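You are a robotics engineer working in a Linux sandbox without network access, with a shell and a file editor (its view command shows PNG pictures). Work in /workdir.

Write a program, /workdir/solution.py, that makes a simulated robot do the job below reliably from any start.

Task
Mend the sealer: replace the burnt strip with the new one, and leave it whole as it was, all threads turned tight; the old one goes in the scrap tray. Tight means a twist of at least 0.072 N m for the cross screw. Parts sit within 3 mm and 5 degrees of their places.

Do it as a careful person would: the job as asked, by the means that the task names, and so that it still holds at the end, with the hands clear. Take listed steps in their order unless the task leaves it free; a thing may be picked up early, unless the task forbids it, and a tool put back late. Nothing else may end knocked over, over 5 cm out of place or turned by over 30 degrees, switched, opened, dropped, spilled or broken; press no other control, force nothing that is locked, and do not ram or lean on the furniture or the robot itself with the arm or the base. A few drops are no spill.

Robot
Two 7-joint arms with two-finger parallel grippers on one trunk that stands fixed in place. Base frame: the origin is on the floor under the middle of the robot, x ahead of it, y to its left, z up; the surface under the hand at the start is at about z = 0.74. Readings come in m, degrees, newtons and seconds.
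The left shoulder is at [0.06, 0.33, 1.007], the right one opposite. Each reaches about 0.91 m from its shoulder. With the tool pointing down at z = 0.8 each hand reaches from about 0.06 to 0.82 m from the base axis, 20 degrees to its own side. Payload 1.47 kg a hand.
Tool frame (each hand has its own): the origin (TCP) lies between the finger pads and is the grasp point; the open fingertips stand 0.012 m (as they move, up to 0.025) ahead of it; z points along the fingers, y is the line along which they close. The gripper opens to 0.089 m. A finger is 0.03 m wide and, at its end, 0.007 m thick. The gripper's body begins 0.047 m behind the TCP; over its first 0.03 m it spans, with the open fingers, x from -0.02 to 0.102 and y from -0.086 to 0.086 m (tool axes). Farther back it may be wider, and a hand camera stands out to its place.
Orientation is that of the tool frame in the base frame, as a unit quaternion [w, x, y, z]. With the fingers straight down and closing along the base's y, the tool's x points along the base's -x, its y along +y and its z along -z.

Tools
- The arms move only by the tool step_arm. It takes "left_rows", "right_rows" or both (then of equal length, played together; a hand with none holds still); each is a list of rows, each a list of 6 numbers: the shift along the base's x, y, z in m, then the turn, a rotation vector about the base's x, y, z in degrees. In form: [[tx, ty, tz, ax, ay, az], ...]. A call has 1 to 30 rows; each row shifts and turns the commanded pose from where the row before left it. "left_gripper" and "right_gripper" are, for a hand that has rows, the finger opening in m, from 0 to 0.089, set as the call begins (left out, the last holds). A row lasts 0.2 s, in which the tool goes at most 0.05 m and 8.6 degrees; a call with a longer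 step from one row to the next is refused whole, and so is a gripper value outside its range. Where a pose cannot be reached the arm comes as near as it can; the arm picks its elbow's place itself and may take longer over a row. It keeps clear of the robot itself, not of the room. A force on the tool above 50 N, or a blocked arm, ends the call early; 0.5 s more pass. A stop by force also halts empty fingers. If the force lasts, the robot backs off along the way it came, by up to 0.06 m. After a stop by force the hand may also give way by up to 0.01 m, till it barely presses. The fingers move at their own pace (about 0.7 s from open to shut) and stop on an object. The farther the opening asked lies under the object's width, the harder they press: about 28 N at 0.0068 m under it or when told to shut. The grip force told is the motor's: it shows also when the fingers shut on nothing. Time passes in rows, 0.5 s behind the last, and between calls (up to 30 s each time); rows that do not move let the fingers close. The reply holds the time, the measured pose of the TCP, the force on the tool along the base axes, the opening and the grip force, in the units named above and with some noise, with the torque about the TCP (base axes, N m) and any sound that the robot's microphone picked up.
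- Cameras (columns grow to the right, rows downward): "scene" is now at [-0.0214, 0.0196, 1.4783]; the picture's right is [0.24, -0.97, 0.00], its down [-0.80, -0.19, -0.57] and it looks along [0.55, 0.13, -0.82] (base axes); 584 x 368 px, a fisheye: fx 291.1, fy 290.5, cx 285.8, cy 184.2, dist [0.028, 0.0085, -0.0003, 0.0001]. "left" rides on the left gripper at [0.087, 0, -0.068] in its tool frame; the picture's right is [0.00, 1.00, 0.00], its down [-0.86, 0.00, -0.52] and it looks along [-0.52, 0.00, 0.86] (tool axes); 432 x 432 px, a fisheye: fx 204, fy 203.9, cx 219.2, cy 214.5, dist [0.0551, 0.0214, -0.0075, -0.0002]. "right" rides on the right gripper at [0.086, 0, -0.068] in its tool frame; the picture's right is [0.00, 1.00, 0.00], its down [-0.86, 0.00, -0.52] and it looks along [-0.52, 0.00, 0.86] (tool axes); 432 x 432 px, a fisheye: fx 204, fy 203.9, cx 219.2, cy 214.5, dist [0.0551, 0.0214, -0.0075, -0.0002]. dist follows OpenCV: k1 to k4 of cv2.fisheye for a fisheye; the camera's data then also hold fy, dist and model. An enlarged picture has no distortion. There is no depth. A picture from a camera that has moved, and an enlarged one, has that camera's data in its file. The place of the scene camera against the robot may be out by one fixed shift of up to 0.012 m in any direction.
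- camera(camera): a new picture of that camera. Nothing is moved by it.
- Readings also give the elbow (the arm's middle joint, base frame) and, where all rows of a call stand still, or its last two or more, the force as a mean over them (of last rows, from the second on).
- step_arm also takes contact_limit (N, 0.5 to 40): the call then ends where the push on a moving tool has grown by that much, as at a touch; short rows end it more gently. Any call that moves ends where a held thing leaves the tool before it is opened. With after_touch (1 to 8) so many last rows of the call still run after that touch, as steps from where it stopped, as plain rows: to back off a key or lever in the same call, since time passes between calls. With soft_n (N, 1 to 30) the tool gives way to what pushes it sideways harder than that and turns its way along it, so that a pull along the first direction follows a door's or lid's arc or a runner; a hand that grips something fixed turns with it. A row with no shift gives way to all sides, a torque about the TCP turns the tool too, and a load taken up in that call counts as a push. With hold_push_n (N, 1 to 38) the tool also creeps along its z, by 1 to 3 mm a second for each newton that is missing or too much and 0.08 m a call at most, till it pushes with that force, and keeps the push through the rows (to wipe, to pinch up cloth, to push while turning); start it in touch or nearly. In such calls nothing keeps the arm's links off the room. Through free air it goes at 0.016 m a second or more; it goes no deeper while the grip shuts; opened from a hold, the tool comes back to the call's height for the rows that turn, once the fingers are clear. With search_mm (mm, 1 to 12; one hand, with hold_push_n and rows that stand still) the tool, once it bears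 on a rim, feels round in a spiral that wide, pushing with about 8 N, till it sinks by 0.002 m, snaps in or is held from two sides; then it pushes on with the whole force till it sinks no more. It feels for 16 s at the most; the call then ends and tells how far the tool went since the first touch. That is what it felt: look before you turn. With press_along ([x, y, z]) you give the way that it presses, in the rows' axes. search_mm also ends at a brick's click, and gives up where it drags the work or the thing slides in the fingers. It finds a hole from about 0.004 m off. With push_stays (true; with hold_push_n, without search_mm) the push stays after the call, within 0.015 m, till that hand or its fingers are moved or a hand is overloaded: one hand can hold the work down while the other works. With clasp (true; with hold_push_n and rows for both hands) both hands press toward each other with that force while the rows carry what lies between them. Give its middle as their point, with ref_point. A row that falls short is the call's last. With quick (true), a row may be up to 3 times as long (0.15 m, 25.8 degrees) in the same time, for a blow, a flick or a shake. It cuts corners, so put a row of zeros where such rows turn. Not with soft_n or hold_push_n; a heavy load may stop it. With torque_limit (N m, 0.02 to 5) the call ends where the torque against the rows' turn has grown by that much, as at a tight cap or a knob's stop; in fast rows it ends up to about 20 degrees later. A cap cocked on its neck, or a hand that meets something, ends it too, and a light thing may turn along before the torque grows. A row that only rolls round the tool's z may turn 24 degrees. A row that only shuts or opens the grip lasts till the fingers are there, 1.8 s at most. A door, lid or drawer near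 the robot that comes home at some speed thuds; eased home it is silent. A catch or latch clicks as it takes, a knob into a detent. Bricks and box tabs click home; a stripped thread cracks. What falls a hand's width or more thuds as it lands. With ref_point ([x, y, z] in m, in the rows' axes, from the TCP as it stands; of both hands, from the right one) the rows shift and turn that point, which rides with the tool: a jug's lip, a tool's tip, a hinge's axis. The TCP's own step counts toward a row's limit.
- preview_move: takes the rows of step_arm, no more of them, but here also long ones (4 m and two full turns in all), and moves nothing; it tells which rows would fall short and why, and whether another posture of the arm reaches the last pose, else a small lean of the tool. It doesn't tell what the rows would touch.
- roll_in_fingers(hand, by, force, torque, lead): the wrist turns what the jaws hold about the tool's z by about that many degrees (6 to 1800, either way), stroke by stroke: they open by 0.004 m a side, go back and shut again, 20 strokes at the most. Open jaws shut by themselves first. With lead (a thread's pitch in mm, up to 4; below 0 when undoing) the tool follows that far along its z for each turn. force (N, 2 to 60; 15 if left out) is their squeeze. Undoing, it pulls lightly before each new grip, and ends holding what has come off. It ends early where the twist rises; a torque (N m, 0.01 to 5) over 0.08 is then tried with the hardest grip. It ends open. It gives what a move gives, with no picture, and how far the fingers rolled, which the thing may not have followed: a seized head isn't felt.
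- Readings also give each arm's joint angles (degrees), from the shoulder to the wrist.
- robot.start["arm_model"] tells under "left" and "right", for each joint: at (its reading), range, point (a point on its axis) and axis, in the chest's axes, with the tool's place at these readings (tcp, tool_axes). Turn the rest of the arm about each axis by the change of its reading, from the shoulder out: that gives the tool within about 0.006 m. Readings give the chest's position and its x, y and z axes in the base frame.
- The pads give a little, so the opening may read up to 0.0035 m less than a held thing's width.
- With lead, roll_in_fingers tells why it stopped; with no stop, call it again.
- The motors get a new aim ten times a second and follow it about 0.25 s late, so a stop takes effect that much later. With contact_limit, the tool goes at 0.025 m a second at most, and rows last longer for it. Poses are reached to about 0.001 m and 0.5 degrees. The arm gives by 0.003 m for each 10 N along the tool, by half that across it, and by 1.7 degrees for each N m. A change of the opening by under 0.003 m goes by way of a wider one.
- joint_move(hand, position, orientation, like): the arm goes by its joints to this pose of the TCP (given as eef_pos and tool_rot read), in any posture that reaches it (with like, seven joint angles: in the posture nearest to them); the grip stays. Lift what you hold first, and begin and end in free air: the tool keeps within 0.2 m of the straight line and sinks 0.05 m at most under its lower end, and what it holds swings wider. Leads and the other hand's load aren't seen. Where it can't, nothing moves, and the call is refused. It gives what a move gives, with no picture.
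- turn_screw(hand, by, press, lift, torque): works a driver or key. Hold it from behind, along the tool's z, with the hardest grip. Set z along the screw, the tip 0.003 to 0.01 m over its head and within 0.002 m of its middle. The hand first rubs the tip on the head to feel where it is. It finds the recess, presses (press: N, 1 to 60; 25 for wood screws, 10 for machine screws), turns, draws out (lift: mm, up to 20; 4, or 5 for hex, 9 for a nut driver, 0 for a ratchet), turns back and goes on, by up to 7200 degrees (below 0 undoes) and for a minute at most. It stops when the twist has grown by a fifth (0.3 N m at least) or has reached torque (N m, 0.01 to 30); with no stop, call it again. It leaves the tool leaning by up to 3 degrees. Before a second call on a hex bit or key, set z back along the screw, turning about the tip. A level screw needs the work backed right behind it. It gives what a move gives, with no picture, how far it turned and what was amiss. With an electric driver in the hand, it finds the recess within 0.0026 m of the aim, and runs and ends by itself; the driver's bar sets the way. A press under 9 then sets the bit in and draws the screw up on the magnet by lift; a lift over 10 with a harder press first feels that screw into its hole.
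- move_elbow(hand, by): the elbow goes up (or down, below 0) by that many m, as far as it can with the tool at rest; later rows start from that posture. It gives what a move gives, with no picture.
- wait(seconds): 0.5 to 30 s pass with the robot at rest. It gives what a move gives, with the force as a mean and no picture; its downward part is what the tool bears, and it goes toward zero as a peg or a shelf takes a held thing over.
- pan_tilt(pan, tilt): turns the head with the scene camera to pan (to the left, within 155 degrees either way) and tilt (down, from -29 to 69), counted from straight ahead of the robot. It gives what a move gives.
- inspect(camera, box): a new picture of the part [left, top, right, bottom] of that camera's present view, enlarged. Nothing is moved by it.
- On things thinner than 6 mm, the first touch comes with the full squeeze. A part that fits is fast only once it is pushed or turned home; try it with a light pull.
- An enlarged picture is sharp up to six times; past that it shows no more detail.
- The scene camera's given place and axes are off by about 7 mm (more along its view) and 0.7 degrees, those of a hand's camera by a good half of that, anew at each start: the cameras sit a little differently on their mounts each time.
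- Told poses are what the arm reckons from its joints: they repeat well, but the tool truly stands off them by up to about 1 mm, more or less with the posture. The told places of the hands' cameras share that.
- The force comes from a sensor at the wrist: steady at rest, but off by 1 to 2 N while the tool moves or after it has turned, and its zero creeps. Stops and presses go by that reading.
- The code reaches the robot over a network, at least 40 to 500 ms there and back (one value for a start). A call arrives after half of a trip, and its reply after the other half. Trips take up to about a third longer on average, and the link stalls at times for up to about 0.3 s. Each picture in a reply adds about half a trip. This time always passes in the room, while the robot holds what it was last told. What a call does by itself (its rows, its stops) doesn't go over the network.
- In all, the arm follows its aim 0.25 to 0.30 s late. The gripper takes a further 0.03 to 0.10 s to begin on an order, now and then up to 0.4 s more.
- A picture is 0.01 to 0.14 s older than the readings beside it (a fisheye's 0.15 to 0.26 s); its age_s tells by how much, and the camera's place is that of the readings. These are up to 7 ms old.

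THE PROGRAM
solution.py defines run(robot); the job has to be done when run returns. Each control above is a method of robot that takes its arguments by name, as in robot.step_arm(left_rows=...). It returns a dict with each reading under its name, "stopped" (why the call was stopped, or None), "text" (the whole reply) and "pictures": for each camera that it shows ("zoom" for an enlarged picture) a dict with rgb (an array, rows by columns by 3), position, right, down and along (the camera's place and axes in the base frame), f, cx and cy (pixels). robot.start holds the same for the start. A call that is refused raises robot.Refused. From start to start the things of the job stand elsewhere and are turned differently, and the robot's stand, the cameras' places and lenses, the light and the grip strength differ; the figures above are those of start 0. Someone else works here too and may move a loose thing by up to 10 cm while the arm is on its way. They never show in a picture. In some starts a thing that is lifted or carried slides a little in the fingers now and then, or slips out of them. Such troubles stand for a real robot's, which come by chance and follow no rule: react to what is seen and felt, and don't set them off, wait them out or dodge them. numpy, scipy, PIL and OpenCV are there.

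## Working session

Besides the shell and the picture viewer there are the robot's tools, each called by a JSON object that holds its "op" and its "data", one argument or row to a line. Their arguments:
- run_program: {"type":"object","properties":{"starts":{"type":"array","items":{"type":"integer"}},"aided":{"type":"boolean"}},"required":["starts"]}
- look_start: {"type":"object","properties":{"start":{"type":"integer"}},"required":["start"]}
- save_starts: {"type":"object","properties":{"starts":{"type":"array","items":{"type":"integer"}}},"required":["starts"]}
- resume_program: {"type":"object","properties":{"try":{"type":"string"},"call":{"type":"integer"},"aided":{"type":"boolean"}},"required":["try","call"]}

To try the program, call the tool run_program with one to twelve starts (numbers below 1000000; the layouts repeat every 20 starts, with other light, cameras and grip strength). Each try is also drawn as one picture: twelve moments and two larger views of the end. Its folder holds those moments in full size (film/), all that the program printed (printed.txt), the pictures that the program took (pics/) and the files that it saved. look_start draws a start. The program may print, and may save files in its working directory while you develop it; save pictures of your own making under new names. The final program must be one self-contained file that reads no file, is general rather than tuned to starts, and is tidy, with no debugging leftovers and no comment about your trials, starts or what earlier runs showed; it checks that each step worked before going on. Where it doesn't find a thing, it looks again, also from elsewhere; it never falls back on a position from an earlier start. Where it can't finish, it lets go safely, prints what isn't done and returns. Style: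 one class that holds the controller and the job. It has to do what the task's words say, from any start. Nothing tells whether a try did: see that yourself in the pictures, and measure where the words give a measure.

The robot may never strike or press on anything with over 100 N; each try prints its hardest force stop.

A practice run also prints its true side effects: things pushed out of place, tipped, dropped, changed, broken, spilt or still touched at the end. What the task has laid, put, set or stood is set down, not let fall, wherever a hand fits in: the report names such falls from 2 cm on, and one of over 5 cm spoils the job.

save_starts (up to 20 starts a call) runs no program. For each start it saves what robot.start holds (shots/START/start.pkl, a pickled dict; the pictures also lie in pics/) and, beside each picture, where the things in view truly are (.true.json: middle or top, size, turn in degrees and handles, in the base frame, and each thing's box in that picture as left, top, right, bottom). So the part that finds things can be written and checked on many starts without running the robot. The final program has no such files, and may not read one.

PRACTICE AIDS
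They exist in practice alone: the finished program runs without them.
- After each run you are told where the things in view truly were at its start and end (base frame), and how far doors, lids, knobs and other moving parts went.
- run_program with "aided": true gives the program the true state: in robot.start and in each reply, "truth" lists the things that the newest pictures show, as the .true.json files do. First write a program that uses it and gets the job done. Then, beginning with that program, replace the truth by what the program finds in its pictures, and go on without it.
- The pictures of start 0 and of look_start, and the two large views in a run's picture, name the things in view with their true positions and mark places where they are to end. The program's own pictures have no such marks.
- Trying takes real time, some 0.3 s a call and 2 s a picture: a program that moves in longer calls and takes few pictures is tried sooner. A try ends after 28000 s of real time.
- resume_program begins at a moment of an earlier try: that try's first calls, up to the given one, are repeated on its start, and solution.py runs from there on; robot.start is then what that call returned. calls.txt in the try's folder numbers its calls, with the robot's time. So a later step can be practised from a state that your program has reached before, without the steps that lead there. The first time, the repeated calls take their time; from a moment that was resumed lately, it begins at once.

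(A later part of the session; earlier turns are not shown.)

```bash
cd /workdir && cat vis.py
```

```text
import cv2
import numpy as np
from scipy.spatial.transform import Rotation

MM = 0.001


# ---------------------------------------------------------------- poses (4 x 4 matrices)

def shift(x=0.0, y=0.0, z=0.0):
    pose = np.eye(4)
    pose[:3, 3] = x, y, z
    return pose


def turn(x=0.0, y=0.0, z=0.0):
    """A turn by a rotation vector in degrees."""
    pose = np.eye(4)
    pose[:3, :3] = Rotation.from_rotvec([x, y, z], degrees=True).as_matrix()
    return pose


def inv(pose):
    back = np.eye(4)
    back[:3, :3] = pose[:3, :3].T
    back[:3, 3] = -pose[:3, :3].T @ pose[:3, 3]
    return back


def nudge(pose, by):
    """The pose shifted (mm) and turned (degrees) in its own axes."""
    return pose @ shift(*np.multiply(by[:3], MM)) @ turn(*by[3:])


def raised(pose, by):
    return shift(z=by) @ pose


def apply(pose, points):
    return np.asarray(points, float) @ pose[:3, :3].T + pose[:3, 3]


def rotvec(pose):
    return Rotation.from_matrix(pose[:3, :3]).as_rotvec(degrees=True)


def apart(pose, other):
    """Where the other pose lies in the first one's axes, in mm and degrees."""
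    step = inv(pose) @ other
    return np.r_[step[:3, 3] / MM, rotvec(step)]


def unit(v):
    return v / np.maximum(np.linalg.norm(v, axis=-1, keepdims=True), 1e-12)


def dot(a, b):
    return (a * b).sum(-1, keepdims=True)


def heading(pose):
    """How far the pose is turned about the vertical, in degrees, going by its y axis."""
    return np.degrees(np.arctan2(-pose[0, 1], pose[1, 1]))


# ---------------------------------------------------------------- shapes (sizes in mm)
# A shape is a list of solids, which hide what lies behind them, and a table of points on its edges.
# A row of the table holds: the point, the edge's direction, the normals of the two faces that meet
# there, the edge's rounding, +-1 for the two flanks of a turned part, such a flank's slope, and how
# far (mm) the true edge may lie off.

EYE = np.eye(3)
SLACK = 0.12


def edge(start, end, first, second, rounding=0.0, flank=0, slope=0.0):
    start, end = np.array(start, float), np.array(end, float)
    length = np.linalg.norm(end - start)
    count = int(np.clip(length / 1.5, 3, 12 + length / 8))
    steps = (np.arange(count) + 1.0) / (count + 1)
    rows = np.tile(np.r_[start * MM, unit(end - start), first, second, rounding * MM, flank, slope, SLACK], (count, 1))
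    rows[:, :3] += np.outer(steps, end - start) * MM
    rows[:, 12] += steps * length * slope * MM
    return rows


def rim(middle, axis, radius, first, second):
    """A round edge; its faces' normals are given as (along the axis, outward)."""
    angles = np.linspace(0, 2 * np.pi, int(np.clip(6 * radius, 20, 40)), endpoint=False)
    out = np.outer(np.cos(angles), EYE[(axis + 1) % 3]) + np.outer(np.sin(angles), EYE[(axis + 2) % 3])
    faces = [along * EYE[axis] + outward * out for along, outward in (first, second)]
    return np.hstack([np.add(middle, out * radius) * MM, np.cross(EYE[axis], out), *faces,
                      np.tile((0, 0, 0, SLACK), (len(out), 1))])


def block(x, y, z, rounding=0.0, without=""):
    """A box; 'without' names faces or edges that do not show, such as "z-" or "x+y-"."""
    span, edges = np.array([x, y, z], float), []
    for a in range(3):
        b, c = sorted({0, 1, 2} - {a})
        for i, j in ((0, 0), (0, 1), (1, 0), (1, 1)):
            names = "xyz"[b] + "-+"[i], "xyz"[c] + "-+"[j]
            if not {names[0], names[1], names[0] + names[1]} & set(without.split()):
                first, second = (2 * i - 1) * EYE[b], (2 * j - 1) * EYE[c]
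                corner = span[b, i] * EYE[b] + span[c, j] * EYE[c] - rounding * (first + second)
                edges.append(edge(corner + (span[a, 0] + rounding) * EYE[a],
                                  corner + (span[a, 1] - rounding) * EYE[a], first, second, rounding))
    return [((span + 0.3 * rounding * np.array([1, -1])) * MM, None)], edges


def lathe(axis, middle, profile, rims=(), flanks=None):
    """A turned part: (place along the axis, radius) pairs, and which corners and stretches show."""
    profile = np.array(profile, float)
    places = np.add(middle, np.outer(profile[:, 0], EYE[axis]))
    steps = np.diff(profile, axis=0)
    normals = np.vstack([(-1, 0), unit(steps[:, ::-1] * (-1, 1)), (1, 0)])
    solids, edges = [], [rim(places[i], axis, profile[i, 1], normals[i], normals[i + 1]) for i in rims]
    for i in np.flatnonzero(steps[:, 0] > 0):
        across = profile[i:i + 2, 1].min() * (1 - EYE[axis])
        solids.append((np.array([places[i] - across, places[i + 1] + across]).T * MM, axis))
        if flanks is None or i in flanks:
            edges += [edge(*places[i:i + 2], np.zeros(3), np.zeros(3), profile[i, 1], side, steps[i, 1] / steps[i, 0])
                      for side in (-1, 1)]
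    return solids, edges


def hole(middle, axis, radius, side):
    return [], [rim(middle, axis, radius, (side, 0), (side, 0))]


def line(start, end, face=(0, 0, 1)):
    return [], [edge(start, end, face, face)]


def bulk(x, y, z):
    """A box that only hides things."""
    return [(np.array([x, y, z], float) * MM, None)], []


def roughly(slack, piece):
    for rows in piece[1]:
        rows[:, -1] = slack
    return piece


def shape(*pieces):
    edges = [rows for piece in pieces for rows in piece[1]]
    return {"solids": [solid for piece in pieces for solid in piece[0]],
            "edges": np.vstack(edges) if edges else np.zeros((0, 16))}


def hidden(points, eye, solids, margin):
    """Which of the points are hidden from the eye by solids that have grown by the margin."""
    rays = eye - points
    rays[np.abs(rays) < 1e-9] = 1e-9
    result = np.zeros(len(points), bool)
    for span, axis in solids:
        low, high = (span[:, 0] - margin - points) / rays, (span[:, 1] + margin - points) / rays
        enter, leave = np.minimum(low, high).max(1), np.maximum(low, high).min(1)
        if axis is not None:
            flat = 1 - EYE[axis]
            p, d = (points - span.mean(1)) * flat, rays * flat
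            radius = (span[axis - 1, 1] - span[axis - 1, 0]) / 2 + margin
            a, b = (d * d).sum(1), (p * d).sum(1)
            root = np.sqrt(np.maximum(b * b - a * ((p * p).sum(1) - radius ** 2), 0))
            enter, leave = np.maximum(enter, (-b - root) / a), np.minimum(leave, (-b + root) / a)
        result |= np.maximum(enter, 0) < np.minimum(leave, 1)
    return result


def filling(form, share=1.0):
    """Points that fill a shape's solids, or that share of their size."""
    ticks = [[(low + high + share * (high - low) * np.linspace(-1, 1, min(int((high - low) / 0.008) + 2, 10))) / 2
              for low, high in span] for span, _ in form["solids"]]
    return np.vstack([np.stack(np.meshgrid(*axes), -1).reshape(-1, 3) for axes in ticks])


def touches(points, form, margin):
    spans = np.array([span for span, _ in form["solids"]])
    low, high = spans[..., 0] - margin, spans[..., 1] + margin
    points = points[((points > low.min(0)) & (points < high.max(0))).all(1), None]
    return bool(((points > low) & (points < high)).all(2).any())


def contour(rows, eye):
    """Where rows of an edge table lie and run as seen from the eye, and whether they face it."""
    base, along, first, second, rounding, flank, slope, _ = np.split(rows, [3, 6, 9, 12, 13, 14, 15], axis=1)
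    sight = unit(eye - base)
    faces = (dot(sight, first) > 0.03).astype(int) + (dot(sight, second) > 0.03)
    across, bisector = unit(np.cross(along, sight)), unit(first + second)
    toward = np.cross(across, along)
    lean = np.clip(slope * dot(sight, along) / np.maximum(dot(sight, toward), 1e-6), -1, 1)
    side = np.where(flank != 0, flank, np.sign(dot(across, bisector)))
    out = np.where(faces == 2, bisector, side * across * np.sqrt(1 - lean ** 2) + toward * lean)
    shows = ((flank != 0) & (np.abs(lean) < 0.9)) | (faces == 1) | ((faces == 2) & (rounding < 1.1 * MM))
    return base + rounding * out, unit(along + slope * out), shows[:, 0]


def outline(form, eye):
    """The edge points of a shape that show from the eye (in its axes): places, directions and slack."""
    points, directions, shows = contour(form["edges"], eye)
    shows &= ~hidden(points, eye, form["solids"], -0.3 * MM)
    return points[shows], directions[shows], form["edges"][shows, -1]


# ---------------------------------------------------------------- pictures

SURE, FOUND, PASSABLE = 0.72, 0.6, 0.5


def project(view, points):
    """Pixels of points that are given in the camera's axes."""
    lens, depth = view["lens"], points[..., 2:]
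    if lens.get("model") != "fisheye":
        return points[..., :2] / np.maximum(depth, 1e-3) * lens["f"] + (lens["cx"], lens["cy"])
    off = np.linalg.norm(points[..., :2], axis=-1, keepdims=True)
    angle = np.arctan2(off, depth)
    bent = angle * np.polyval([*lens["dist"][::-1], 1], angle ** 2)
    return points[..., :2] * bent / np.maximum(off, 1e-9) * (lens["f"], lens["fy"]) + (lens["cx"], lens["cy"])


def sample(image, pixels):
    grid = pixels.reshape(-1, pixels.shape[-2], 2).astype(np.float32)
    values = cv2.remap(image, grid, None, cv2.INTER_LINEAR, borderMode=cv2.BORDER_REPLICATE)
    return values.reshape(*pixels.shape[:-1], -1)


def inside(view, pixels, margin=3):
    rows, columns = view["image"].shape[:2]
    result = (pixels > margin).all(-1) & (pixels < (columns - 1 - margin, rows - 1 - margin)).all(-1)
    if view["lens"].get("model") == "fisheye":
        middle = view["lens"]["cx"], view["lens"]["cy"]
        result &= np.linalg.norm(pixels - middle, axis=-1) < 1.1 * view["lens"]["f"]
    return result


def make_view(picture):
    told = np.eye(4)
    told[:3, :3] = Rotation.from_matrix(np.array([picture[k] for k in ("right", "down", "along")]).T).as_matrix()
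    told[:3, 3] = picture["position"]
    image = cv2.GaussianBlur(np.asarray(picture["rgb"], np.float32), (0, 0), 0.8)
    return {"told": told, "image": image, "lens": {k: v for k, v in picture.items() if k != "rgb"}}


def expected_edges(view, form, seen, covers):
    """Where a shape's edges should show: points, pixels, normals, pixels per mm and slack.

    'seen' is the shape's pose in the camera's axes; 'covers' lists (shape, such a pose, margin).
    """
    points, along, slack = outline(form, inv(seen)[:3, 3])
    near = apply(seen, points)
    pixels = project(view, near)
    keep = inside(view, pixels) & (near[:, 2] > 0.01)
    for other, pose, margin in covers:
        back = inv(pose)
        keep &= ~hidden(apply(back, near), back[:3, 3], other["solids"], margin)
    points, near, pixels = points[keep], near[keep], pixels[keep]
    along = along[keep] @ seen[:3, :3].T
    normals = unit(project(view, near + 1e-4 * along) - pixels)[:, ::-1] * (1, -1)
    moved = project(view, near + 1e-4 * unit(np.cross(along, near))) - pixels
    return points, pixels, normals, np.abs((moved * normals).sum(1)) * 10, slack[keep]


def find_edges(view, pixels, normals, reach):
    """For each pixel: how far along its normal the likeliest edge within reach lies, and how clear it is."""
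    steps = np.arange(-np.ceil(reach.max()) - 2, np.ceil(reach.max()) + 2.1, 0.5)
    tangents = normals[:, ::-1] * (1, -1)
    profile = sum(sample(view["image"], (pixels + k * tangents)[:, None] + steps[:, None] * normals[:, None])
                  for k in (-1.5, 0, 1.5)) / 3
    slope = np.linalg.norm(profile[:, 4:] - profile[:, :-4], axis=2) / 2
    slope *= 150 / (profile[:, 2:-2].mean(2) + 50)
    left, middle, right, steps = slope[:, :-2], slope[:, 1:-1], slope[:, 2:], steps[3:-3]
    peak = (middle >= left) & (middle > right) & (np.abs(steps) <= reach[:, None])
    merit = peak * np.sqrt(middle) * np.exp(-(steps / reach[:, None]) ** 2)
    best = np.arange(len(pixels)), merit.argmax(1)
    bend = np.minimum(left[best] - 2 * middle[best] + right[best], -1e-6)
    offsets = steps[best[1]] + np.clip(0.25 * (left[best] - right[best]) / bend, -0.25, 0.25)
    strength = middle[best] * peak[best]
    return offsets, strength ** 2 / (strength ** 2 + 4.0 ** 2)


def adjust(terms, doubt, reaches=(2.5, 1.5, 1.0, 0.6, 0.4), start=0):
    """Finds the numbers for which shapes best match the edges in pictures.

    A term is (view, shape, place, covers); place(numbers) is the shape's pose in the camera's axes.
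    'doubt' tells how far each number may lie from zero. Returns the numbers and a mark from 0 to 1:
    the share of edge points found where they should be, for the doubtful number that is borne out worst.
    """
    doubt = np.array(doubt, float)
    free, numbers = np.flatnonzero(doubt > 0), np.zeros(len(doubt)) + start
    for reach in reaches:
        slopes, gaps, clear, widths = [], [], [], []
        for view, form, place, covers in terms:
            points, pixels, normals, scale, slack = expected_edges(view, form, place(numbers), covers)
            if len(points) < 3:
                continue
            width = np.maximum(np.maximum(reach, 3 * slack) * scale, 1.5 + reach)
            offsets, clearness = find_edges(view, pixels, normals, width)
            moved = [project(view, apply(place(numbers + 0.01 * np.eye(len(doubt))[k]), points)) for k in free]
            noise = np.hypot(0.4, slack * scale)
            slopes.append(((np.array(moved) - pixels) * normals).sum(2).T / 0.01 / noise[:, None])
            gaps.append(offsets / noise)
            widths.append(width / noise)
            clear.append(clearness)
        if sum(map(len, gaps)) < 15:
            return numbers, 0.0
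        slopes, gaps, clear, widths = map(np.concatenate, (slopes, gaps, clear, widths))
        step = np.zeros(len(free))
        for _ in range(6):
            weights = 0.2 * clear / (1 + ((gaps - slopes @ step) / (0.4 * widths)) ** 2) ** 2
            normal = slopes.T @ (slopes * weights[:, None]) + np.diag(doubt[free] ** -2.0)
            step = np.linalg.solve(normal, slopes.T @ (weights * gaps) - numbers[free] / doubt[free] ** 2)
        numbers[free] += step
    found = (clear > 0.3) & (np.abs(gaps - slopes @ step) < 2.0)
    bearing = (slopes * doubt[free])[:, (free < 6) & (doubt[free] >= 1)] ** 2
    return numbers, float(((found @ bearing + 2 * found.mean()) / (bearing.sum(0) + 2)).min())


def grain(image):
    """Per pixel, the doubled direction of the edge there, as a vector of length 0 to 1."""
    level = 150 / (image.mean(2, keepdims=True) + 50) / 8
    gx, gy = (cv2.Sobel(image, cv2.CV_32F, dx, 1 - dx) * level for dx in (1, 0))
    total = (gx * gx + gy * gy).sum(2) + 6.0 ** 2
    return np.dstack([(gx * gx - gy * gy).sum(2) / total, 2 * (gx * gy).sum(2) / total])


def scan(terms, span):
    """Tries a grid of nudges up to the span and gives the best few that differ.

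    A term is (view, shape, its pose in the camera's axes, covers).
    """
    corners = terms[0][1]["edges"][:, None, :3] / MM
    levers = np.r_[1, 1, 1, np.radians(np.linalg.norm(np.cross(corners, EYE), axis=2).max(0)) / 2]
    step = 0.6
    while np.prod(2 * np.round(span * levers / step) + 1) > 12000:
        step *= 1.1
    ticks = [np.arange(-count, count + 1) * step / lever for count, lever in zip(np.round(span * levers / step), levers)]
    shifts, turns = (np.stack(np.meshgrid(*axes), -1).reshape(-1, 3) for axes in (ticks[:3], ticks[3:]))
    scores = np.zeros((len(turns), len(shifts)))
    for view, form, seen, covers in terms:
        points, _, normals, scale, _ = expected_edges(view, form, seen, covers)
        if len(points) < 3:
            continue
        field = cv2.GaussianBlur(grain(view["image"]), (0, 0), 0.3 + 0.4 * step * np.median(scale))
        every = slice(None, None, 1 + len(points) // 150)
        points, (nx, ny) = points[every], normals[every].T
        for score, spin in zip(scores, turns):
            pixels = project(view, apply(seen, apply(turn(*spin), points) + shifts[:, None] * MM))
            found = sample(field, pixels)
            score += ((found[..., 0] * (nx * nx - ny * ny) + found[..., 1] * 2 * nx * ny) * inside(view, pixels)).sum(1)
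    nudges = np.hstack([np.tile(shifts, (len(turns), 1)), np.repeat(turns, len(shifts), 0)])
    scores, best = scores.ravel(), []
    for _ in range(3):
        best.append(nudges[scores.argmax()])
        scores[np.linalg.norm((nudges - best[-1]) * levers, axis=1) < 2.5 * step] = -np.inf
    return best


def best_nudge(terms, doubt, span, lead=0.0):
    """The step (a pose, in the shape's axes) after which a shape matches best, and its mark; terms as for scan.

    A far step must beat the nearest one's mark by the lead.
    """
    def refine(step):
        numbers, mark = adjust([(view, form, partial(nudge, seen @ step), covers)
                                for view, form, seen, covers in terms], doubt)
        return nudge(step, numbers), mark

    best = nearest = refine(np.eye(4))
    middle = np.eye(4)
    for share in (1, 0.5) if np.any(span) and terms else ():
        if best[1] >= SURE:
            break
        nudges = scan([(view, form, seen @ middle, covers) for view, form, seen, covers in terms], np.multiply(span, share))
        best = max(best, *(refine(nudge(middle, by)) for by in nudges), key=lambda result: result[1])
        middle = best[0]
    return nearest if nearest[1] >= max(best[1] - lead, PASSABLE) else best


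def tint(image, white):
    """Redness, yellowness and brightness, measured against the board's colour."""
    r, g, b = np.moveaxis(image / white + 0.03, -1, 0)
    return np.stack([(r - g) / (r + g), (g - b) / (g + b), 0.25 * np.log((r + g + b) / 3)], -1)


def stencil(paint, angle, cell):
    """For patches of paint turned by an angle: a filter for each colour, and one for their edges."""
    border = 2.5 * cell
    half = int(max(np.hypot(x + border, max(-low, high) + border) for _, x, low, high in paint) / cell) + 1
    rows, columns = np.mgrid[-half:half + 1, -half:half + 1] * cell
    cos, sin = np.cos(np.radians(angle)), np.sin(np.radians(angle))
    across, along = cos * columns + sin * rows, cos * rows - sin * columns
    outside, edges = {}, 0
    for colour, x, low, high in paint:
        sides, ends = np.abs(across) - x, np.maximum(low - along, along - high)
        outside[colour] = np.minimum(outside.get(colour, np.inf), np.maximum(sides, ends))
        edges = edges + np.where(sides > ends, 1, -2) * np.maximum(1 - np.abs(np.maximum(sides, ends)) / cell, 0)
    filters = {}
    for colour in set(outside) & set(COLOURS):
        within, around = outside[colour] <= 0, (outside[colour] > 0.7 * cell) & (outside[colour] < border)
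        filters[colour] = (within / within.sum() - 0.7 * around / around.sum()).astype(np.float32)
    edges = edges / np.abs(edges).sum()
    return filters, [(edges * weight).astype(np.float32) for weight in (cos * cos - sin * sin, 2 * cos * sin)]


def sightings(view, paint, level, area, cell, covers):
    """The likeliest places (score, x, y, angle) of a painted thing within an area of the level's xy plane."""
    ticks = [np.arange(low + 3, high - 3, cell) * MM for low, high in area]
    grid = np.stack(np.meshgrid(*ticks, [0.0]), -1)[:, :, 0]
    near = apply(inv(view["pose"]) @ level, grid)
    pixels = project(view, near)
    free = inside(view, pixels) & (near[..., 2] > 0.02)
    if free.sum() < 100:
        return []
    crop = tuple(slice(index.min(), index.max() + 1) for index in np.nonzero(free))
    grid, near, free = grid[crop], near[crop], free[crop]
    image = sample(view["image"], pixels[crop])
    light = image[free].sum(1)
    white = image[free][light >= np.percentile(light, 75)].mean(0)
    for other, pose, margin in covers:
        back = inv(pose)
        free[free] = ~hidden(apply(back, near[free]), back[:3, 3], other["solids"], margin)
    tints, edges = tint(image, white), grain(image) * free[..., None]
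    likeness = {colour: (free * np.exp(-(((tints - COLOURS[colour]) / 0.2) ** 2).sum(-1))).astype(np.float32)
                for colour, *_ in paint if colour in COLOURS}
    length = max(max(-low, high) for _, _, low, high in paint)
    best, angles = np.full(free.shape, -1.0), np.zeros(free.shape)
    for angle in np.linspace(-180, 180, int(np.clip(3 * length / cell, 12, 150)), endpoint=False):
        filters, edge_filters = stencil(paint, angle, cell)
        score = sum(cv2.filter2D(edges[..., k], -1, edge_filters[k], borderType=cv2.BORDER_CONSTANT) for k in (0, 1))
        for colour, weights in filters.items():
            score += 2 / len(filters) * cv2.filter2D(likeness[colour], -1, weights, borderType=cv2.BORDER_CONSTANT)
        angles[score > best], best = angle, np.maximum(best, score)
    found = []
    for _ in range(4):
        peak = np.unravel_index(best.argmax(), best.shape)
        found.append((best[peak], *grid[peak][:2], angles[peak]))
        best[np.linalg.norm(grid - grid[peak], axis=-1) < max(0.012, 0.4 * length * MM)] = -1
    return found
```

```bash
cd /workdir && cat parts.py && cat devjob.py && cat build.sh && cat plan_a.py && cat sim_arm.py
```

```text
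# ---------------------------------------------------------------- the things (sizes in mm)
# A thing's y axis runs along it and its z axis points up. The sealer's own axes lie in the middle of
# its deck, y toward the hinge; the arm, the cover and the strips share them when they are in place.

COLOURS = {"blue": (-0.33, -0.27, -0.15), "black": (0.0, 0.0, -0.3), "red": (0.58, 0.0, -0.2),
           "orange": (0.19, 0.22, -0.09), "brown": (0.08, 0.05, -0.19), "wood": (0.12, 0.2, -0.13)}
BOTH = (-1, 1)
SCREW_HOLES = (-118, 118)
BOARD, DECK, DECK_HEIGHT = ((-200, 330), (-470, 410)), ((-60, 60), (-190, 190)), 62


def kind(pieces, lies=(), spots=(), paint=(), top=0, grip=None, play=16):
    """One kind of thing.

    lies: its poses on a level surface, the usual one first; spots: (x, y, z, size) of what is worth a close
    look; paint: (colour, half width, from y, to y) as it looks from above, at the height 'top';
    grip: (width, how far the fingers stand toward the camera, z of their tips, the camera's side
    along y, or 0 where both ends are alike); play: how much wider the fingers open for it.
    """
    length = np.ptp([patch[2:] for patch in paint] or [0])
    return SimpleNamespace(form=shape(*pieces), lies=lies, spots=spots, paint=paint, top=top, grip=grip, play=play,
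                           length=length)


def either_way(pose):
    return [pose, turn(z=180) @ pose]


def strip(colour):
    return kind([block((-8, 8), (-100, 100), (0, 8), 0.3), *(hole((0, 92 * s, 8), 2, 2.7, 1) for s in BOTH),
                 block((-1.5, 1.5), (-86.3, 86.3), (7, 8), 0, "z- x+y+ x+y- x-y+ x-y-")],
                [np.eye(4), shift(z=8 * MM)], [(0, 88 * s, 8, 60) for s in BOTH],
                [(colour, 8, -100, 100), ("line", 1.5, -86, 86)], 8, (16, 0, 1.5, 0))


def screw(outward):
    """The fingers grip a screw off their middle, to keep clear of the cover's shoulder."""
    profile = [(-12, 2), (-11.5, 2.5), (0, 2.5), (0, 4.5), (2.9, 4.5), (4, 3.6)]
    return kind([lathe(2, (0, 0, 0), profile, [1, 3, 4, 5], [1, 3])], [shift(z=4.5 * MM) @ turn(x=-80)],
                [(0, 0, -2, 38)], [("line", 4.5, 0, 4), ("line", 2.5, -12, 0)], 4, (9, outward, -1, 1), 5.5)


HOLDER = kind([lathe(2, (0, 0, 0), [(-16, 10), (0, 10)], [0, 1]), hole((0, 0, 0), 2, 4, 1)],
              [shift(z=16 * MM)], [(0, 0, 0, 45)], [("wood", 9.5, -9.5, 9.5)], 11)
BODY = [roughly(0.4, block((-42, 42), (-170, 170), (-59, -14), 5)),
        roughly(0.2, block((-34, 34), (-166, 166), (-14, 0), 0, "z-")),
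        *(roughly(0.18, block((14 * s, 19 * s)[::s], (139, 165), (0, 44), 0.5, "z- x+y+ x-y+")) for s in BOTH),
        roughly(0.18, block((-19, 19), (163.4, 168.8), (0, 36.4), 0.5, "z- x+y- x-y-")),
        block((-14, 14), (141.2, 163.4), (0, 20.1), 0.5, "x- x+ y+"),
        *(hole((19 * s, 152, 32), 0, 3.6, s) for s in BOTH), *(hole((0, y, 0), 2, 2.6, 1) for y in SCREW_HOLES),
        *(lathe(2, (0, 92 * s, 0), [(0, 1.9), (5, 1.9), (7.1, 1)], [2], [0]) for s in BOTH),
        roughly(0.18, lathe(2, (0, -150, 0), [(0, 7), (20, 7)], [1]))]
ARM = [roughly(0.18, block((-13, 13), (141, 164.5), (20.5, 43), 0.4, "y-")),
       roughly(0.2, block((-12.9, 12.9), (-169.4, 141), (19.5, 44), 2.6, "y+")),
       roughly(0.35, block((-17, 17), (-166.5, -77.7), (44, 58.5), 5.5)),
       *(hole((13 * s, 152, 32), 0, 3.3, s) for s in BOTH)]
KINDS = {
    "sealer": kind([*BODY, *ARM, bulk((-14, 14), (-129, 129), (0, 12)), bulk((-38, -20), (143, 161), (23, 41))],
                   either_way(shift(z=DECK_HEIGHT * MM)), [(0, 135, 20, 130), (0, -120, 20, 150)], [("blue", 50, -170, 170)], 50),
    "body": kind(BODY, [shift(z=DECK_HEIGHT * MM)], [(0, 140, 20, 100), (0, -135, 0, 110)]),
    "arm": kind(ARM, [shift(z=-15 * MM)], [(0, 145, 43, 70), (0, -90, 52, 70), (0, -160, 52, 70)],
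                [("blue", 15, -78, 163), ("black", 17, -168, -78)], 28, (25.8, 20, 24, -1)),
    "pin": kind(
        [lathe(1, (0, 0, 0), [(-17.3, 6.9), (-15.3, 9), (0, 9), (0, 3), (42.5, 3), (45, 1.2)], [0, 2], [1, 3, 4])],
        [shift(z=9 * MM)], [(0, 12, 0, 75)], [("red", 9, -17, 0), ("line", 3, 0, 44)], 11, (18, 17.5, -6.5, -1)),
    "cover": kind(
        [block((-14, 14), (-104, 104), (0, 11.8), 0, "z- y+ y-"),
         *(block((-14, 14), (104 * s, 107.2 * s)[::s], (0, 12), 0, "z-") for s in BOTH),
         *(block((-14, 14), (107.2 * s, 128.8 * s)[::s], (0, 3), 0, "z-") for s in BOTH),
         *(hole((0, y, 3), 2, 3.3, 1) for y in SCREW_HOLES)],
        [np.eye(4)], [(0, 112 * s, 5, 65) for s in BOTH], [("orange", 14, -104, 104)], 12, (28, 12, 2.5, 0)),
    "burnt strip": strip("brown"),
    "new strip": strip("white"),
    "right screw": screw(-5.5),
    "left screw": screw(5.5),
    "driver": kind(
        [roughly(0.6, lathe(1, (0, 0, 0), [(-53, 8), (-46, 15), (-36.4, 16.1), (-5, 16.1), (10, 15.3), (24.9, 12.3),
                                           (31, 12.3), (42, 12.9), (47, 12), (50.5, 7)], [2, 5], [2, 3, 4, 6, 7])),
         roughly(0.22, lathe(1, (0, 0, 0), [(50.5, 3), (136.7, 3), (149.4, 2.9), (153, 0.4)], [1]))],
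        [shift(z=15.2 * MM) @ turn(x=-3.8)], [(0, 15, 0, 110), (0, 135, 0, 55)],
        [("black", 16, -36, 25), ("orange", 12, 25, 50), ("orange", 15, -52, -36), ("line", 3, 50, 150)], 17,
        (27, 38, -10, 1)),
    "right holder": HOLDER,
    "left holder": HOLDER,
    "tray": kind(
        [*(roughly(0.6, line((42.5 * s, -112, 0), (42.5 * s, 112, 0))) for s in BOTH),
         *(roughly(0.6, line((-30, 125 * s, 0), (30, 125 * s, 0))) for s in BOTH), bulk((-42, 42), (-124, 124), (-20, -16)),
         *(bulk((39 * s, 42 * s)[::s], (-124, 124), (-20, 0)) for s in BOTH),
         *(bulk((-42, 42), (121 * s, 124 * s)[::s], (-20, 0)) for s in BOTH)],
        [shift(z=20 * MM)], [(0, 0, 0, 290)], [("red", 42, -125, 125)], 15),
    "fixtures": kind([*(bulk((-150, -110), (y - 5, y + 5), (-62, -54)) for y in (210, 330)),
                      *(bulk((165 + 0.466 * z, 330), (-40, 380), (z, z + 30)) for z in range(-62, 200, 30))]),
}

# Where the parts belong, in the sealer's axes.
PLACES = {"arm": np.eye(4), "cover": np.eye(4), "burnt strip": np.eye(4), "new strip": np.eye(4),
          "pin": shift(-20.5 * MM, 152 * MM, 32 * MM) @ turn(z=-90),
          "right screw": shift(0, SCREW_HOLES[0] * MM, 3 * MM), "left screw": shift(0, SCREW_HOLES[1] * MM, 3 * MM)}
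THREAD = 5 * MM


def fingertips(opening):
    """How far (mm) the fingertips stand ahead of the TCP; the fingers swing on links."""
    return np.sqrt(55 ** 2 - (opening / 2 - 9) ** 2) - 29.9


def gripper(opening, camera=False):
    half, tip = opening / 2, fingertips(opening)
    pieces = [bulk((-27, 27), (-50, 50), (-170, -47))]
    for s in BOTH:
        for x, inner, outer, z in ((14.6, 0, 7, (-45, 0)), (12, 3, 12, (-45, -14)), (16, 3, 25, (-70, -42))):
            pieces.append(bulk((-x, x), ((half + inner) * s, (half + outer) * s)[::s], np.add(z, tip)))
        pieces.append(bulk((-16, 16), ((half / 2 + 8) * s, (half + 42) * s)[::s], (-75, tip - 58)))
    if camera:
        pieces += [bulk((27, 104), (-25, 25), (-110, -50)), bulk((-45, 45), (-45, 45), (-260, -100))]
    return shape(*pieces)


def finger_edges(opening):
    """The outline of the fingers' ends, as their own camera sees it."""
    half, tip = opening / 2, fingertips(opening)
    return shape(*(piece for s in BOTH for piece in (
        line((-9, (half - 0.1) * s, tip - 2.8), (9, (half - 0.1) * s, tip - 2.8), (0, -s, 0)),
        line((-13.4, (half - 0.1) * s, tip - 30), (-13.4, (half - 0.1) * s, tip - 8), (0, -s, 0)),
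        line((15, (half + 6.85) * s, tip - 13), (15, (half + 6.85) * s, tip - 5), (1, 0, 0)),
        line((13.9, (half + 2.8) * s, tip - 1), (13.9, (half + 6.6) * s, tip - 1), (1, 0, 0)))))


# ================================================================ DEV HOOKS
import pickle, time, os, traceback
np.set_printoptions(precision=2, suppress=True, linewidth=200)
def overlay(view, form, seen, covers):
    im = np.ascontiguousarray(view['image'][:, :, ::-1]).astype(np.uint8)
    pts, px, n, sc, sl = expected_edges(view, form, seen, covers)
    if len(pts):
        off, cl = find_edges(view, px, n, np.maximum(np.maximum(0.4, 3 * sl) * sc, 1.9))
        for u, o, c, s in zip(px, off, cl, sc * sl):
            cv2.circle(im, tuple(int(round(v * 4)) for v in u), 4, (0, 255, 0) if c > .3 and abs(o) < 2 * np.hypot(.4, s) else (255, 0, 255), -1, cv2.LINE_AA, 2)
    return cv2.resize(im, (400, 400)), len(pts)
LASTMARK = [0]; _adjust = adjust
def adjust(*a, **k):
    r = _adjust(*a, **k); LASTMARK[0] = r[1]; return r
class DevJob(Job):
    def __init__(s, robot):
        s.f = open('log.txt', 'w', buffering=1); s.n = 0; s.t0 = time.time(); s.first = 0; s.nfit = 0
        os.makedirs('fits', exist_ok=True)
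        if RESUME:
            s.robot = robot; d = pickle.load(open(RESUME, 'rb')); s.__dict__.update(d); s.pans = cycle((0, 14, -14))
            for t in s.things.values(): t.kind = KINDS[t.name]
            for t in s.things.values(): t.doubt = STEADY if t.name == 'body' else AT_REST
            s.note(robot.start)
            if SYNC: s.call('wait', seconds=0.5); s.aim = dict(s.tool)
        else: super().__init__(robot)
    def log(s, *a): print(f"{s.n:4d} {s.reading.get('time_s', 0):6.0f}", *a, file=s.f)
    def call(s, control, **k):
        s.n += 1
        if time.time() - s.t0 > CAP: raise TimeoutError
        r = super().call(control, **k)
        if control not in ('camera', 'inspect') and (control != 'wait' or r.get('sound')):
            h = s.lasthand = k.get('hand') or ('left' if 'left_rows' in k else 'right' if 'right_rows' in k else getattr(s, 'lasthand', 'left')); T = s.tool[h]
            extra = ' | '.join(l for l in r['text'].split('\n') if l and not l.startswith(('time_s', 'left_', 'right_', 'left joints', 'right joints', 'chest', 'head pan')))
            extra = extra.replace("the commanded pose now lies on the row's line, as far along as the tool got", '').replace('the force on the tool changed by as much as was asked', 'TOUCH')
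            s.log('  ', control[:5], h[0], len(k.get(h + '_rows', ())), np.round(T[:3, 3] * 1000, 1), np.round(rotvec(T @ DOWN), 1), 'F', r[h + '_ft_force'], 'w', round(s.opening(h), 1), [round(q) for q in r[h + '_joint angles']] if control != 'step_arm' or len(k[h + '_rows']) > 14 else '', extra[:400])
            if control == 'turn_screw': s.log('  turn', {a: b for a, b in r.items() if not a.startswith(('left', 'right', 'chest', 'head', 'text', 'pictures', 'truth'))})
        return r
    def match(s, thing, views, doubt, span):
        pose, mark = super().match(thing, views, doubt, span); s.nfit += 1
        b = s.things['body'].pose
        s.log(f'fit{s.nfit}', thing.name, 'H' if thing.hand else '', f'{mark:.2f}', 'moved', apart(thing.pose, pose), 'at', apart(b, pose) if b is not None and thing.name != 'body' else apart(np.eye(4), pose))
        if (mark < SAVE_BELOW) and views:
            ims = [overlay(v, thing.kind.form, inv(v['pose']) @ pose, s.covers(v, thing)) for v in views]
            ims = [i for i, n in ims if n > 2][-5:] or [ims[0][0]]
            cv2.imwrite(f'fits/{s.nfit}.jpg', np.hstack(ims))
        pickle.dump(dict(name=thing.name, pose=thing.pose, result=pose, mark=mark, doubt=doubt, span=span, hand=thing.hand, tool=dict(s.tool), views=[{k: x for k, x in v.items() if k != 'image'} for v in views], things={n: t.pose for n, t in s.things.items() if t.pose is not None and t is not thing}), open(f'fits/{s.nfit}.pkl', 'wb'))
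        return pose, mark
    def truth(s, name):
        t = s.reading.get('truth') or []
        t = t.get('things', []) if isinstance(t, dict) else t
        key = {'cover': 'strip cover', 'arm': 'sealer arm', 'driver': 'screwdriver', 'body': 'sealer body', 'tray': 'scrap tray'}.get(name, name.split()[-1] if 'screw' in name else name)
        b = s.things['body'].pose
        for x in t:
            if key in x['name'] and (key != 'screw' or 'driver' not in x['name']) and 'centre' in x:
                s.log('  truth', x['name'], np.round((np.array(x['centre']) - b[:3, 3]) * 1000), 'yaw', x.get('yaw'), 'tilt', x.get('tilt'), 'z', np.round((np.array(x.get('foot_top_z', [0, 0])) - b[2, 3]) * 1000))
    def spot(s, thing, hand, point):
        r = super().spot(thing, hand, point)
        s.log('SPOT', thing.name, hand, r and apart(s.things['body'].pose, thing.pose), 'askew' * (thing.doubt is ASKEW)); s.truth(thing.name)
        return r
    def release(s, hand, thing, pose):
        try: super().release(hand, thing, pose)
        finally: s.log('RELEASED', thing.name, None if thing.pose is None else apart(pose, thing.pose)); s.truth(thing.name)
    def calibrate(s, hand):
        try: super().calibrate(hand)
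        finally: s.log('CAL', hand, f'{LASTMARK[0]:.2f}', s.correction.get(hand), apart(np.eye(4), s.things['body'].pose))
    def steps(s):
        L = PLAN(s, super().steps()); s.titles = [t for t, _ in L]
        return L[s.first:LAST]
    def attempt(s, title, step):
        if title in getattr(s, 'titles', ()):
            k = s.titles.index(title); s.log('STEP', k, title, f'real {time.time() - s.t0:.0f}')
            d = {a: b for a, b in s.__dict__.items() if a not in ('robot', 'f', 't0', 'pans')}; d['first'] = k
            d['things'] = {n: SimpleNamespace(**{**t.__dict__, 'kind': None}) for n, t in s.things.items()}
            if not os.path.exists(f'state{k}.pkl'): pickle.dump(d, open(f'state{k}.pkl', 'wb'))
        def logged():
            try: step()
            except (RuntimeError, s.robot.Refused) as e: s.log('TROUBLE', e); raise
        return super().attempt(title, logged)
    def sight_driver(s):
        ok = super().sight_driver(); g = inv(s.things['driver'].grip)
        s.log('DRIVER', ok, 'tip', np.round((g @ BIT)[:3, 3] * 1000, 1), 'lean', np.round(np.degrees(g[:2, 1]), 1), 'w', round(s.opening('left'), 1)); s.truth('driver')
        return ok
    def sight_screw(s, screw):
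        h = super().sight_screw(screw); s.log('HEIGHT', screw.name, round(h * 1000, 1), 'threaded', s.threaded.get(screw.name)); s.truth(screw.name)
        return h
    def let_go(s):
        if LETGO: super().let_go()
def run(robot):
    j = DevJob(robot); SETUP(j)
    try: j.run()
    except TimeoutError: j.log('CAPPED'); return
    except Exception: j.log(traceback.format_exc()); raise
    if LAST and LAST < len(j.titles): j.attempt(j.titles[LAST], lambda: None)
    j.log('END', f'real {time.time() - j.t0:.0f}')
def PLAN(s, L): return L
def SETUP(j): pass
#!/bin/bash
# ./build.sh            -> final program ; ./build.sh "RESUME=None; LAST=4" [plan.py] -> with dev hooks
cd /workdir
if [ -z "$1" ]; then cat head.py vis.py parts.py job.py > solution.py
else (cat head.py vis.py parts.py job.py; echo; echo "RESUME=None; SYNC=False; CAP=4500; LAST=None; SAVE_BELOW=0.72; LETGO=False; TRIES=3; $1"; cat devjob.py $2) > solution.py; fi
python3 -c "import solution"

def PLAN(s, L):
    if not SHORT: return L
    def once():
        screw = s.things['right screw']; s.sight_screw(screw); s.drive(screw, -100, 0.4); s.sight_screw(screw); s.stand_by('left')
    return L[:4] + [('once', once), ('tighten', lambda: s.tighten('right screw'))] + L[-4:]
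exec(open('/workdir/t0.py').read())
import kin
DOWN=turn(y=180)
def pose(h,q):
    p,R=kin.fk(h,q); T=np.eye(4); T[:3,:3]=R; T[:3,3]=p; return T
def J(h,q):
    p,R=kin.fk(h,q); cols=[]
    for i in range(7):
        d=np.zeros(7); d[i]=.01; p2,R2=kin.fk(h,q+d); cols.append(np.r_[(p2-p)*10,Rotation.from_matrix(R2@R.T).as_rotvec()]/.01)
    return np.array(cols).T
def go(h,q,G,spin=None,n=None):
    q=np.array(q,float); S=pose(h,q); way=G[:3,3]-S[:3,3]; spin=rotvec(G@inv(S)) if spin is None else np.array(spin,float)
    n=int(max(np.linalg.norm(way)/.02,np.linalg.norm(spin)/6))+1; Q=[]
    for k in range(1,n+1):
        T=turn(*spin*k/n)@S; T[:3,3]=S[:3,3]+way*k/n
        for _ in range(2):
            C=pose(h,q); q=q+np.linalg.pinv(J(h,q))@np.r_[(T-C)[:3,3]*10,np.radians(rotvec(T@inv(C)))]
        Q.append(q)
    return q,np.array(Q)
def at(x,y,z,yaw): return shift(x/1000,y/1000,z/1000)@turn(z=yaw)@DOWN
if __name__=='__main__':
    print(go('right',[56,-69,-47,127,-46,107,-72],at(401.8,-94,901,-90))[0].round(),'real [126,-50,-78,130,-52,73,-16]')
    q=go('left',[126,-60,-89,125,-36,34,-129],at(484,-79,1076,82))[0]; print(q.round(),'real [175,-45,-95,72,-47,94,-29]')
    print(go('right',[30,-41,-20,178,-24,45,-57],at(418.8,-249.7,950.6,90),spin=(0,0,-180))[0].round(),'real [1, -19, 11, 139, 4, 60, 99]')
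    print(go('right',[1, -19, 11, 139, 4, 60, 99],at(330,-500,1050,-90),spin=(0,0,180))[0].round(),'real [25, -46, -40, 131, -27, 88, -94]')
```

```bash
cd /workdir && sed -n 900,910p job.py; cat t0.py; ls; nproc; ls runs | tail -15
```

```text
                self.attempt("put the driver back", self.put_driver_back)
            elif thing:
                self.attempt(f"set down the {thing.name}", partial(self.park, hand, thing.name, None))
        self.attempt("clear the hands", self.clear_hands)


def run(robot):
    Job(robot).run()
import sys,time,pickle
from types import SimpleNamespace
from functools import partial
exec(open('/workdir/vis.py').read()+open('/workdir/parts.py').read())
src=open('/workdir/devjob.py').read(); exec(src[src.index('def overlay'):src.index('class DevJob')])
np.set_printoptions(precision=2,suppress=True,linewidth=200)
import glob
import json,os
_IDX={}
def rundir(run,start): return glob.glob(f'/workdir/runs/{run:03d}_start{start}')[0] if glob.glob(f'/workdir/runs/{run:03d}_start{start}') else glob.glob(f'/workdir/runs/{run:03d}_start{start}*')[0]
def _key(l): return tuple(np.round(np.r_[l['position'],l['along'],l['f'],l['cx'],l.get('age_s',0)],4))
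def loadpic(png):
    p=json.load(open(png[:-4]+'.json')); p['rgb']=cv2.imread(png)[:,:,::-1].copy(); return p
def loadfit(run,start,n):
    R=rundir(run,start)
    if R not in _IDX:
        fs=sorted(glob.glob(R+'/pics/*.json')); _IDX[R]=(fs,np.array([_key(json.load(open(f))) for f in fs]))
    d=pickle.load(open(f'{R}/fits/{n}.pkl','rb')); fs,K=_IDX[R]
    for v in d['views']:
        f=fs[np.abs((K-_key(v['lens']))*(1e3,1e3,1e3,1e3,1e3,1e3,.1,.1,100)).sum(1).argmin()]; v['file']=f[:-5]+'.png'
        v['image']=make_view(loadpic(v['file']))['image']
    d['covers']=[[(f,inv(v['pose'])@p,.0003) for f,p in v['hands']]+[(KINDS[k].form,inv(v['pose'])@p,-.0003) for k,p in d['things'].items() if k in KINDS] for v in d['views']]
    return d
def fitlist(run,start,name):
    import re
    return [(int(m.group(1)),m.group(2)=='H',float(m.group(3))) for l in open(rundir(run,start)+'/log.txt') for m in [re.search(r'fit(\d+) '+name+r' (H?) *([\d.]+)',l)] if m]
def refit(d,doubt=None,span='same',pose=None):
    pose=d['pose'] if pose is None else pose
    by,m=best_nudge([(v,KINDS[d['name']].form,inv(v['pose'])@pose,c) for v,c in zip(d['views'],d['covers'])],d['doubt'] if doubt is None else doubt,d['span'] if isinstance(span,str) else span)
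    return pose@by,m
def show(items,out='/tmp/o.png',cols=4):
    a=[overlay(v,KINDS[d['name']].form,inv(v['pose'])@p,c) for d,p in items for v,c in zip(d['views'],d['covers'])]
    a=[i for i,n in a if n>2]; c=min(cols,len(a)); a+=[a[0]*0]*(-len(a)%c)
    cv2.imwrite(out,np.vstack([np.hstack(a[k:k+c]) for k in range(0,len(a),c)]))
def big(v,form,seen,covers,size=520,at=None,mm=50):
    W=v['image'].shape[0]; o=np.zeros(2); w=W
    if at is not None:
        p=apply(seen,np.multiply(at,MM)); c=project(v,p); w=v['lens']['f']*mm*MM/np.linalg.norm(p); o=c-w/2
    k=size/w
    im=cv2.warpAffine(np.ascontiguousarray(v['image'][:,:,::-1]).astype(np.uint8),np.array([[k,0,-o[0]*k],[0,k,-o[1]*k]]),(size,size),flags=cv2.INTER_CUBIC)
    pts,px,n,sc,sl=expected_edges(v,form,seen,covers)
    if len(pts):
        off,cl=find_edges(v,px,n,np.maximum(np.maximum(0.4,3*sl)*sc,1.9))
        for u,f,c,s in zip(px,off,cl,sc*sl):
            cv2.circle(im,tuple(int(round(x*4)) for x in (u-o)*k),5,(0,255,0) if c>.3 and abs(f)<2*np.hypot(.4,s) else (255,0,255),-1,cv2.LINE_AA,2)
    return im
def closeups(items,at,mm,cols=3,size=500):
    ims=[]
    for d in items:
        form=KINDS[d['name']].form; pose=refit(d,span=None,pose=d['result'])[0]
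        def merit(vc):
            p=apply(inv(vc[0]['pose'])@pose,np.multiply(at,MM)); return vc[0]['lens']['f']/np.linalg.norm(p)*inside(vc[0],project(vc[0],p))*(p[2]>0)
        v,c=max(zip(d['views'],d['covers']),key=merit); ims.append(big(v,form,inv(v['pose'])@pose,c,size,at,mm))
    c=min(cols,len(ims)); ims+=[ims[0]*0]*(-len(ims)%c)
    cv2.imwrite('/tmp/o.png',np.vstack([np.hstack(ims[k:k+c]) for k in range(0,len(ims),c)]))

def callpics(run,start):
    R=rundir(run,start); fs=sorted((f for f in glob.glob(R+'/pics/*.png') if not os.path.basename(f).startswith('000')),key=lambda f:int(os.path.basename(f).split('_')[0]))
    cs=[int(l.split()[0]) for l in open(R+'/calls.txt') if l.split()[-1] in ('camera','inspect')]
    return dict(zip(cs[::-1],fs[::-1]))
audit.py
build.sh
caltest.py
devjob.py
devlib.py
dims.py
dv.py
fit1.pkl
fit1.py
fit2.pkl
fit2.py
fit3.py
fit4.py
fm.py
head.py
hs.py
ins.py
job.py
job_v1.py
job_v2.py
job_v3.py
js.py
kin.py
lg.py
mont.py
parts.py
parts_v1.py
pics
plan_a.py
run.sh
runs
sh.py
shots
sim_arm.py
solution.py
sp.py
spells.py
start0
t0.py
t_cal.py
t_search.py
tipres.py
v
vis.py
vis_v1.py
2
033_start107
033_start113
033_start115
034_start120
034_start121
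034_start122
034_start123
034_start124
034_start125
034_start126
034_start127
034_start128
034_start129
034_start133
034_start135
```

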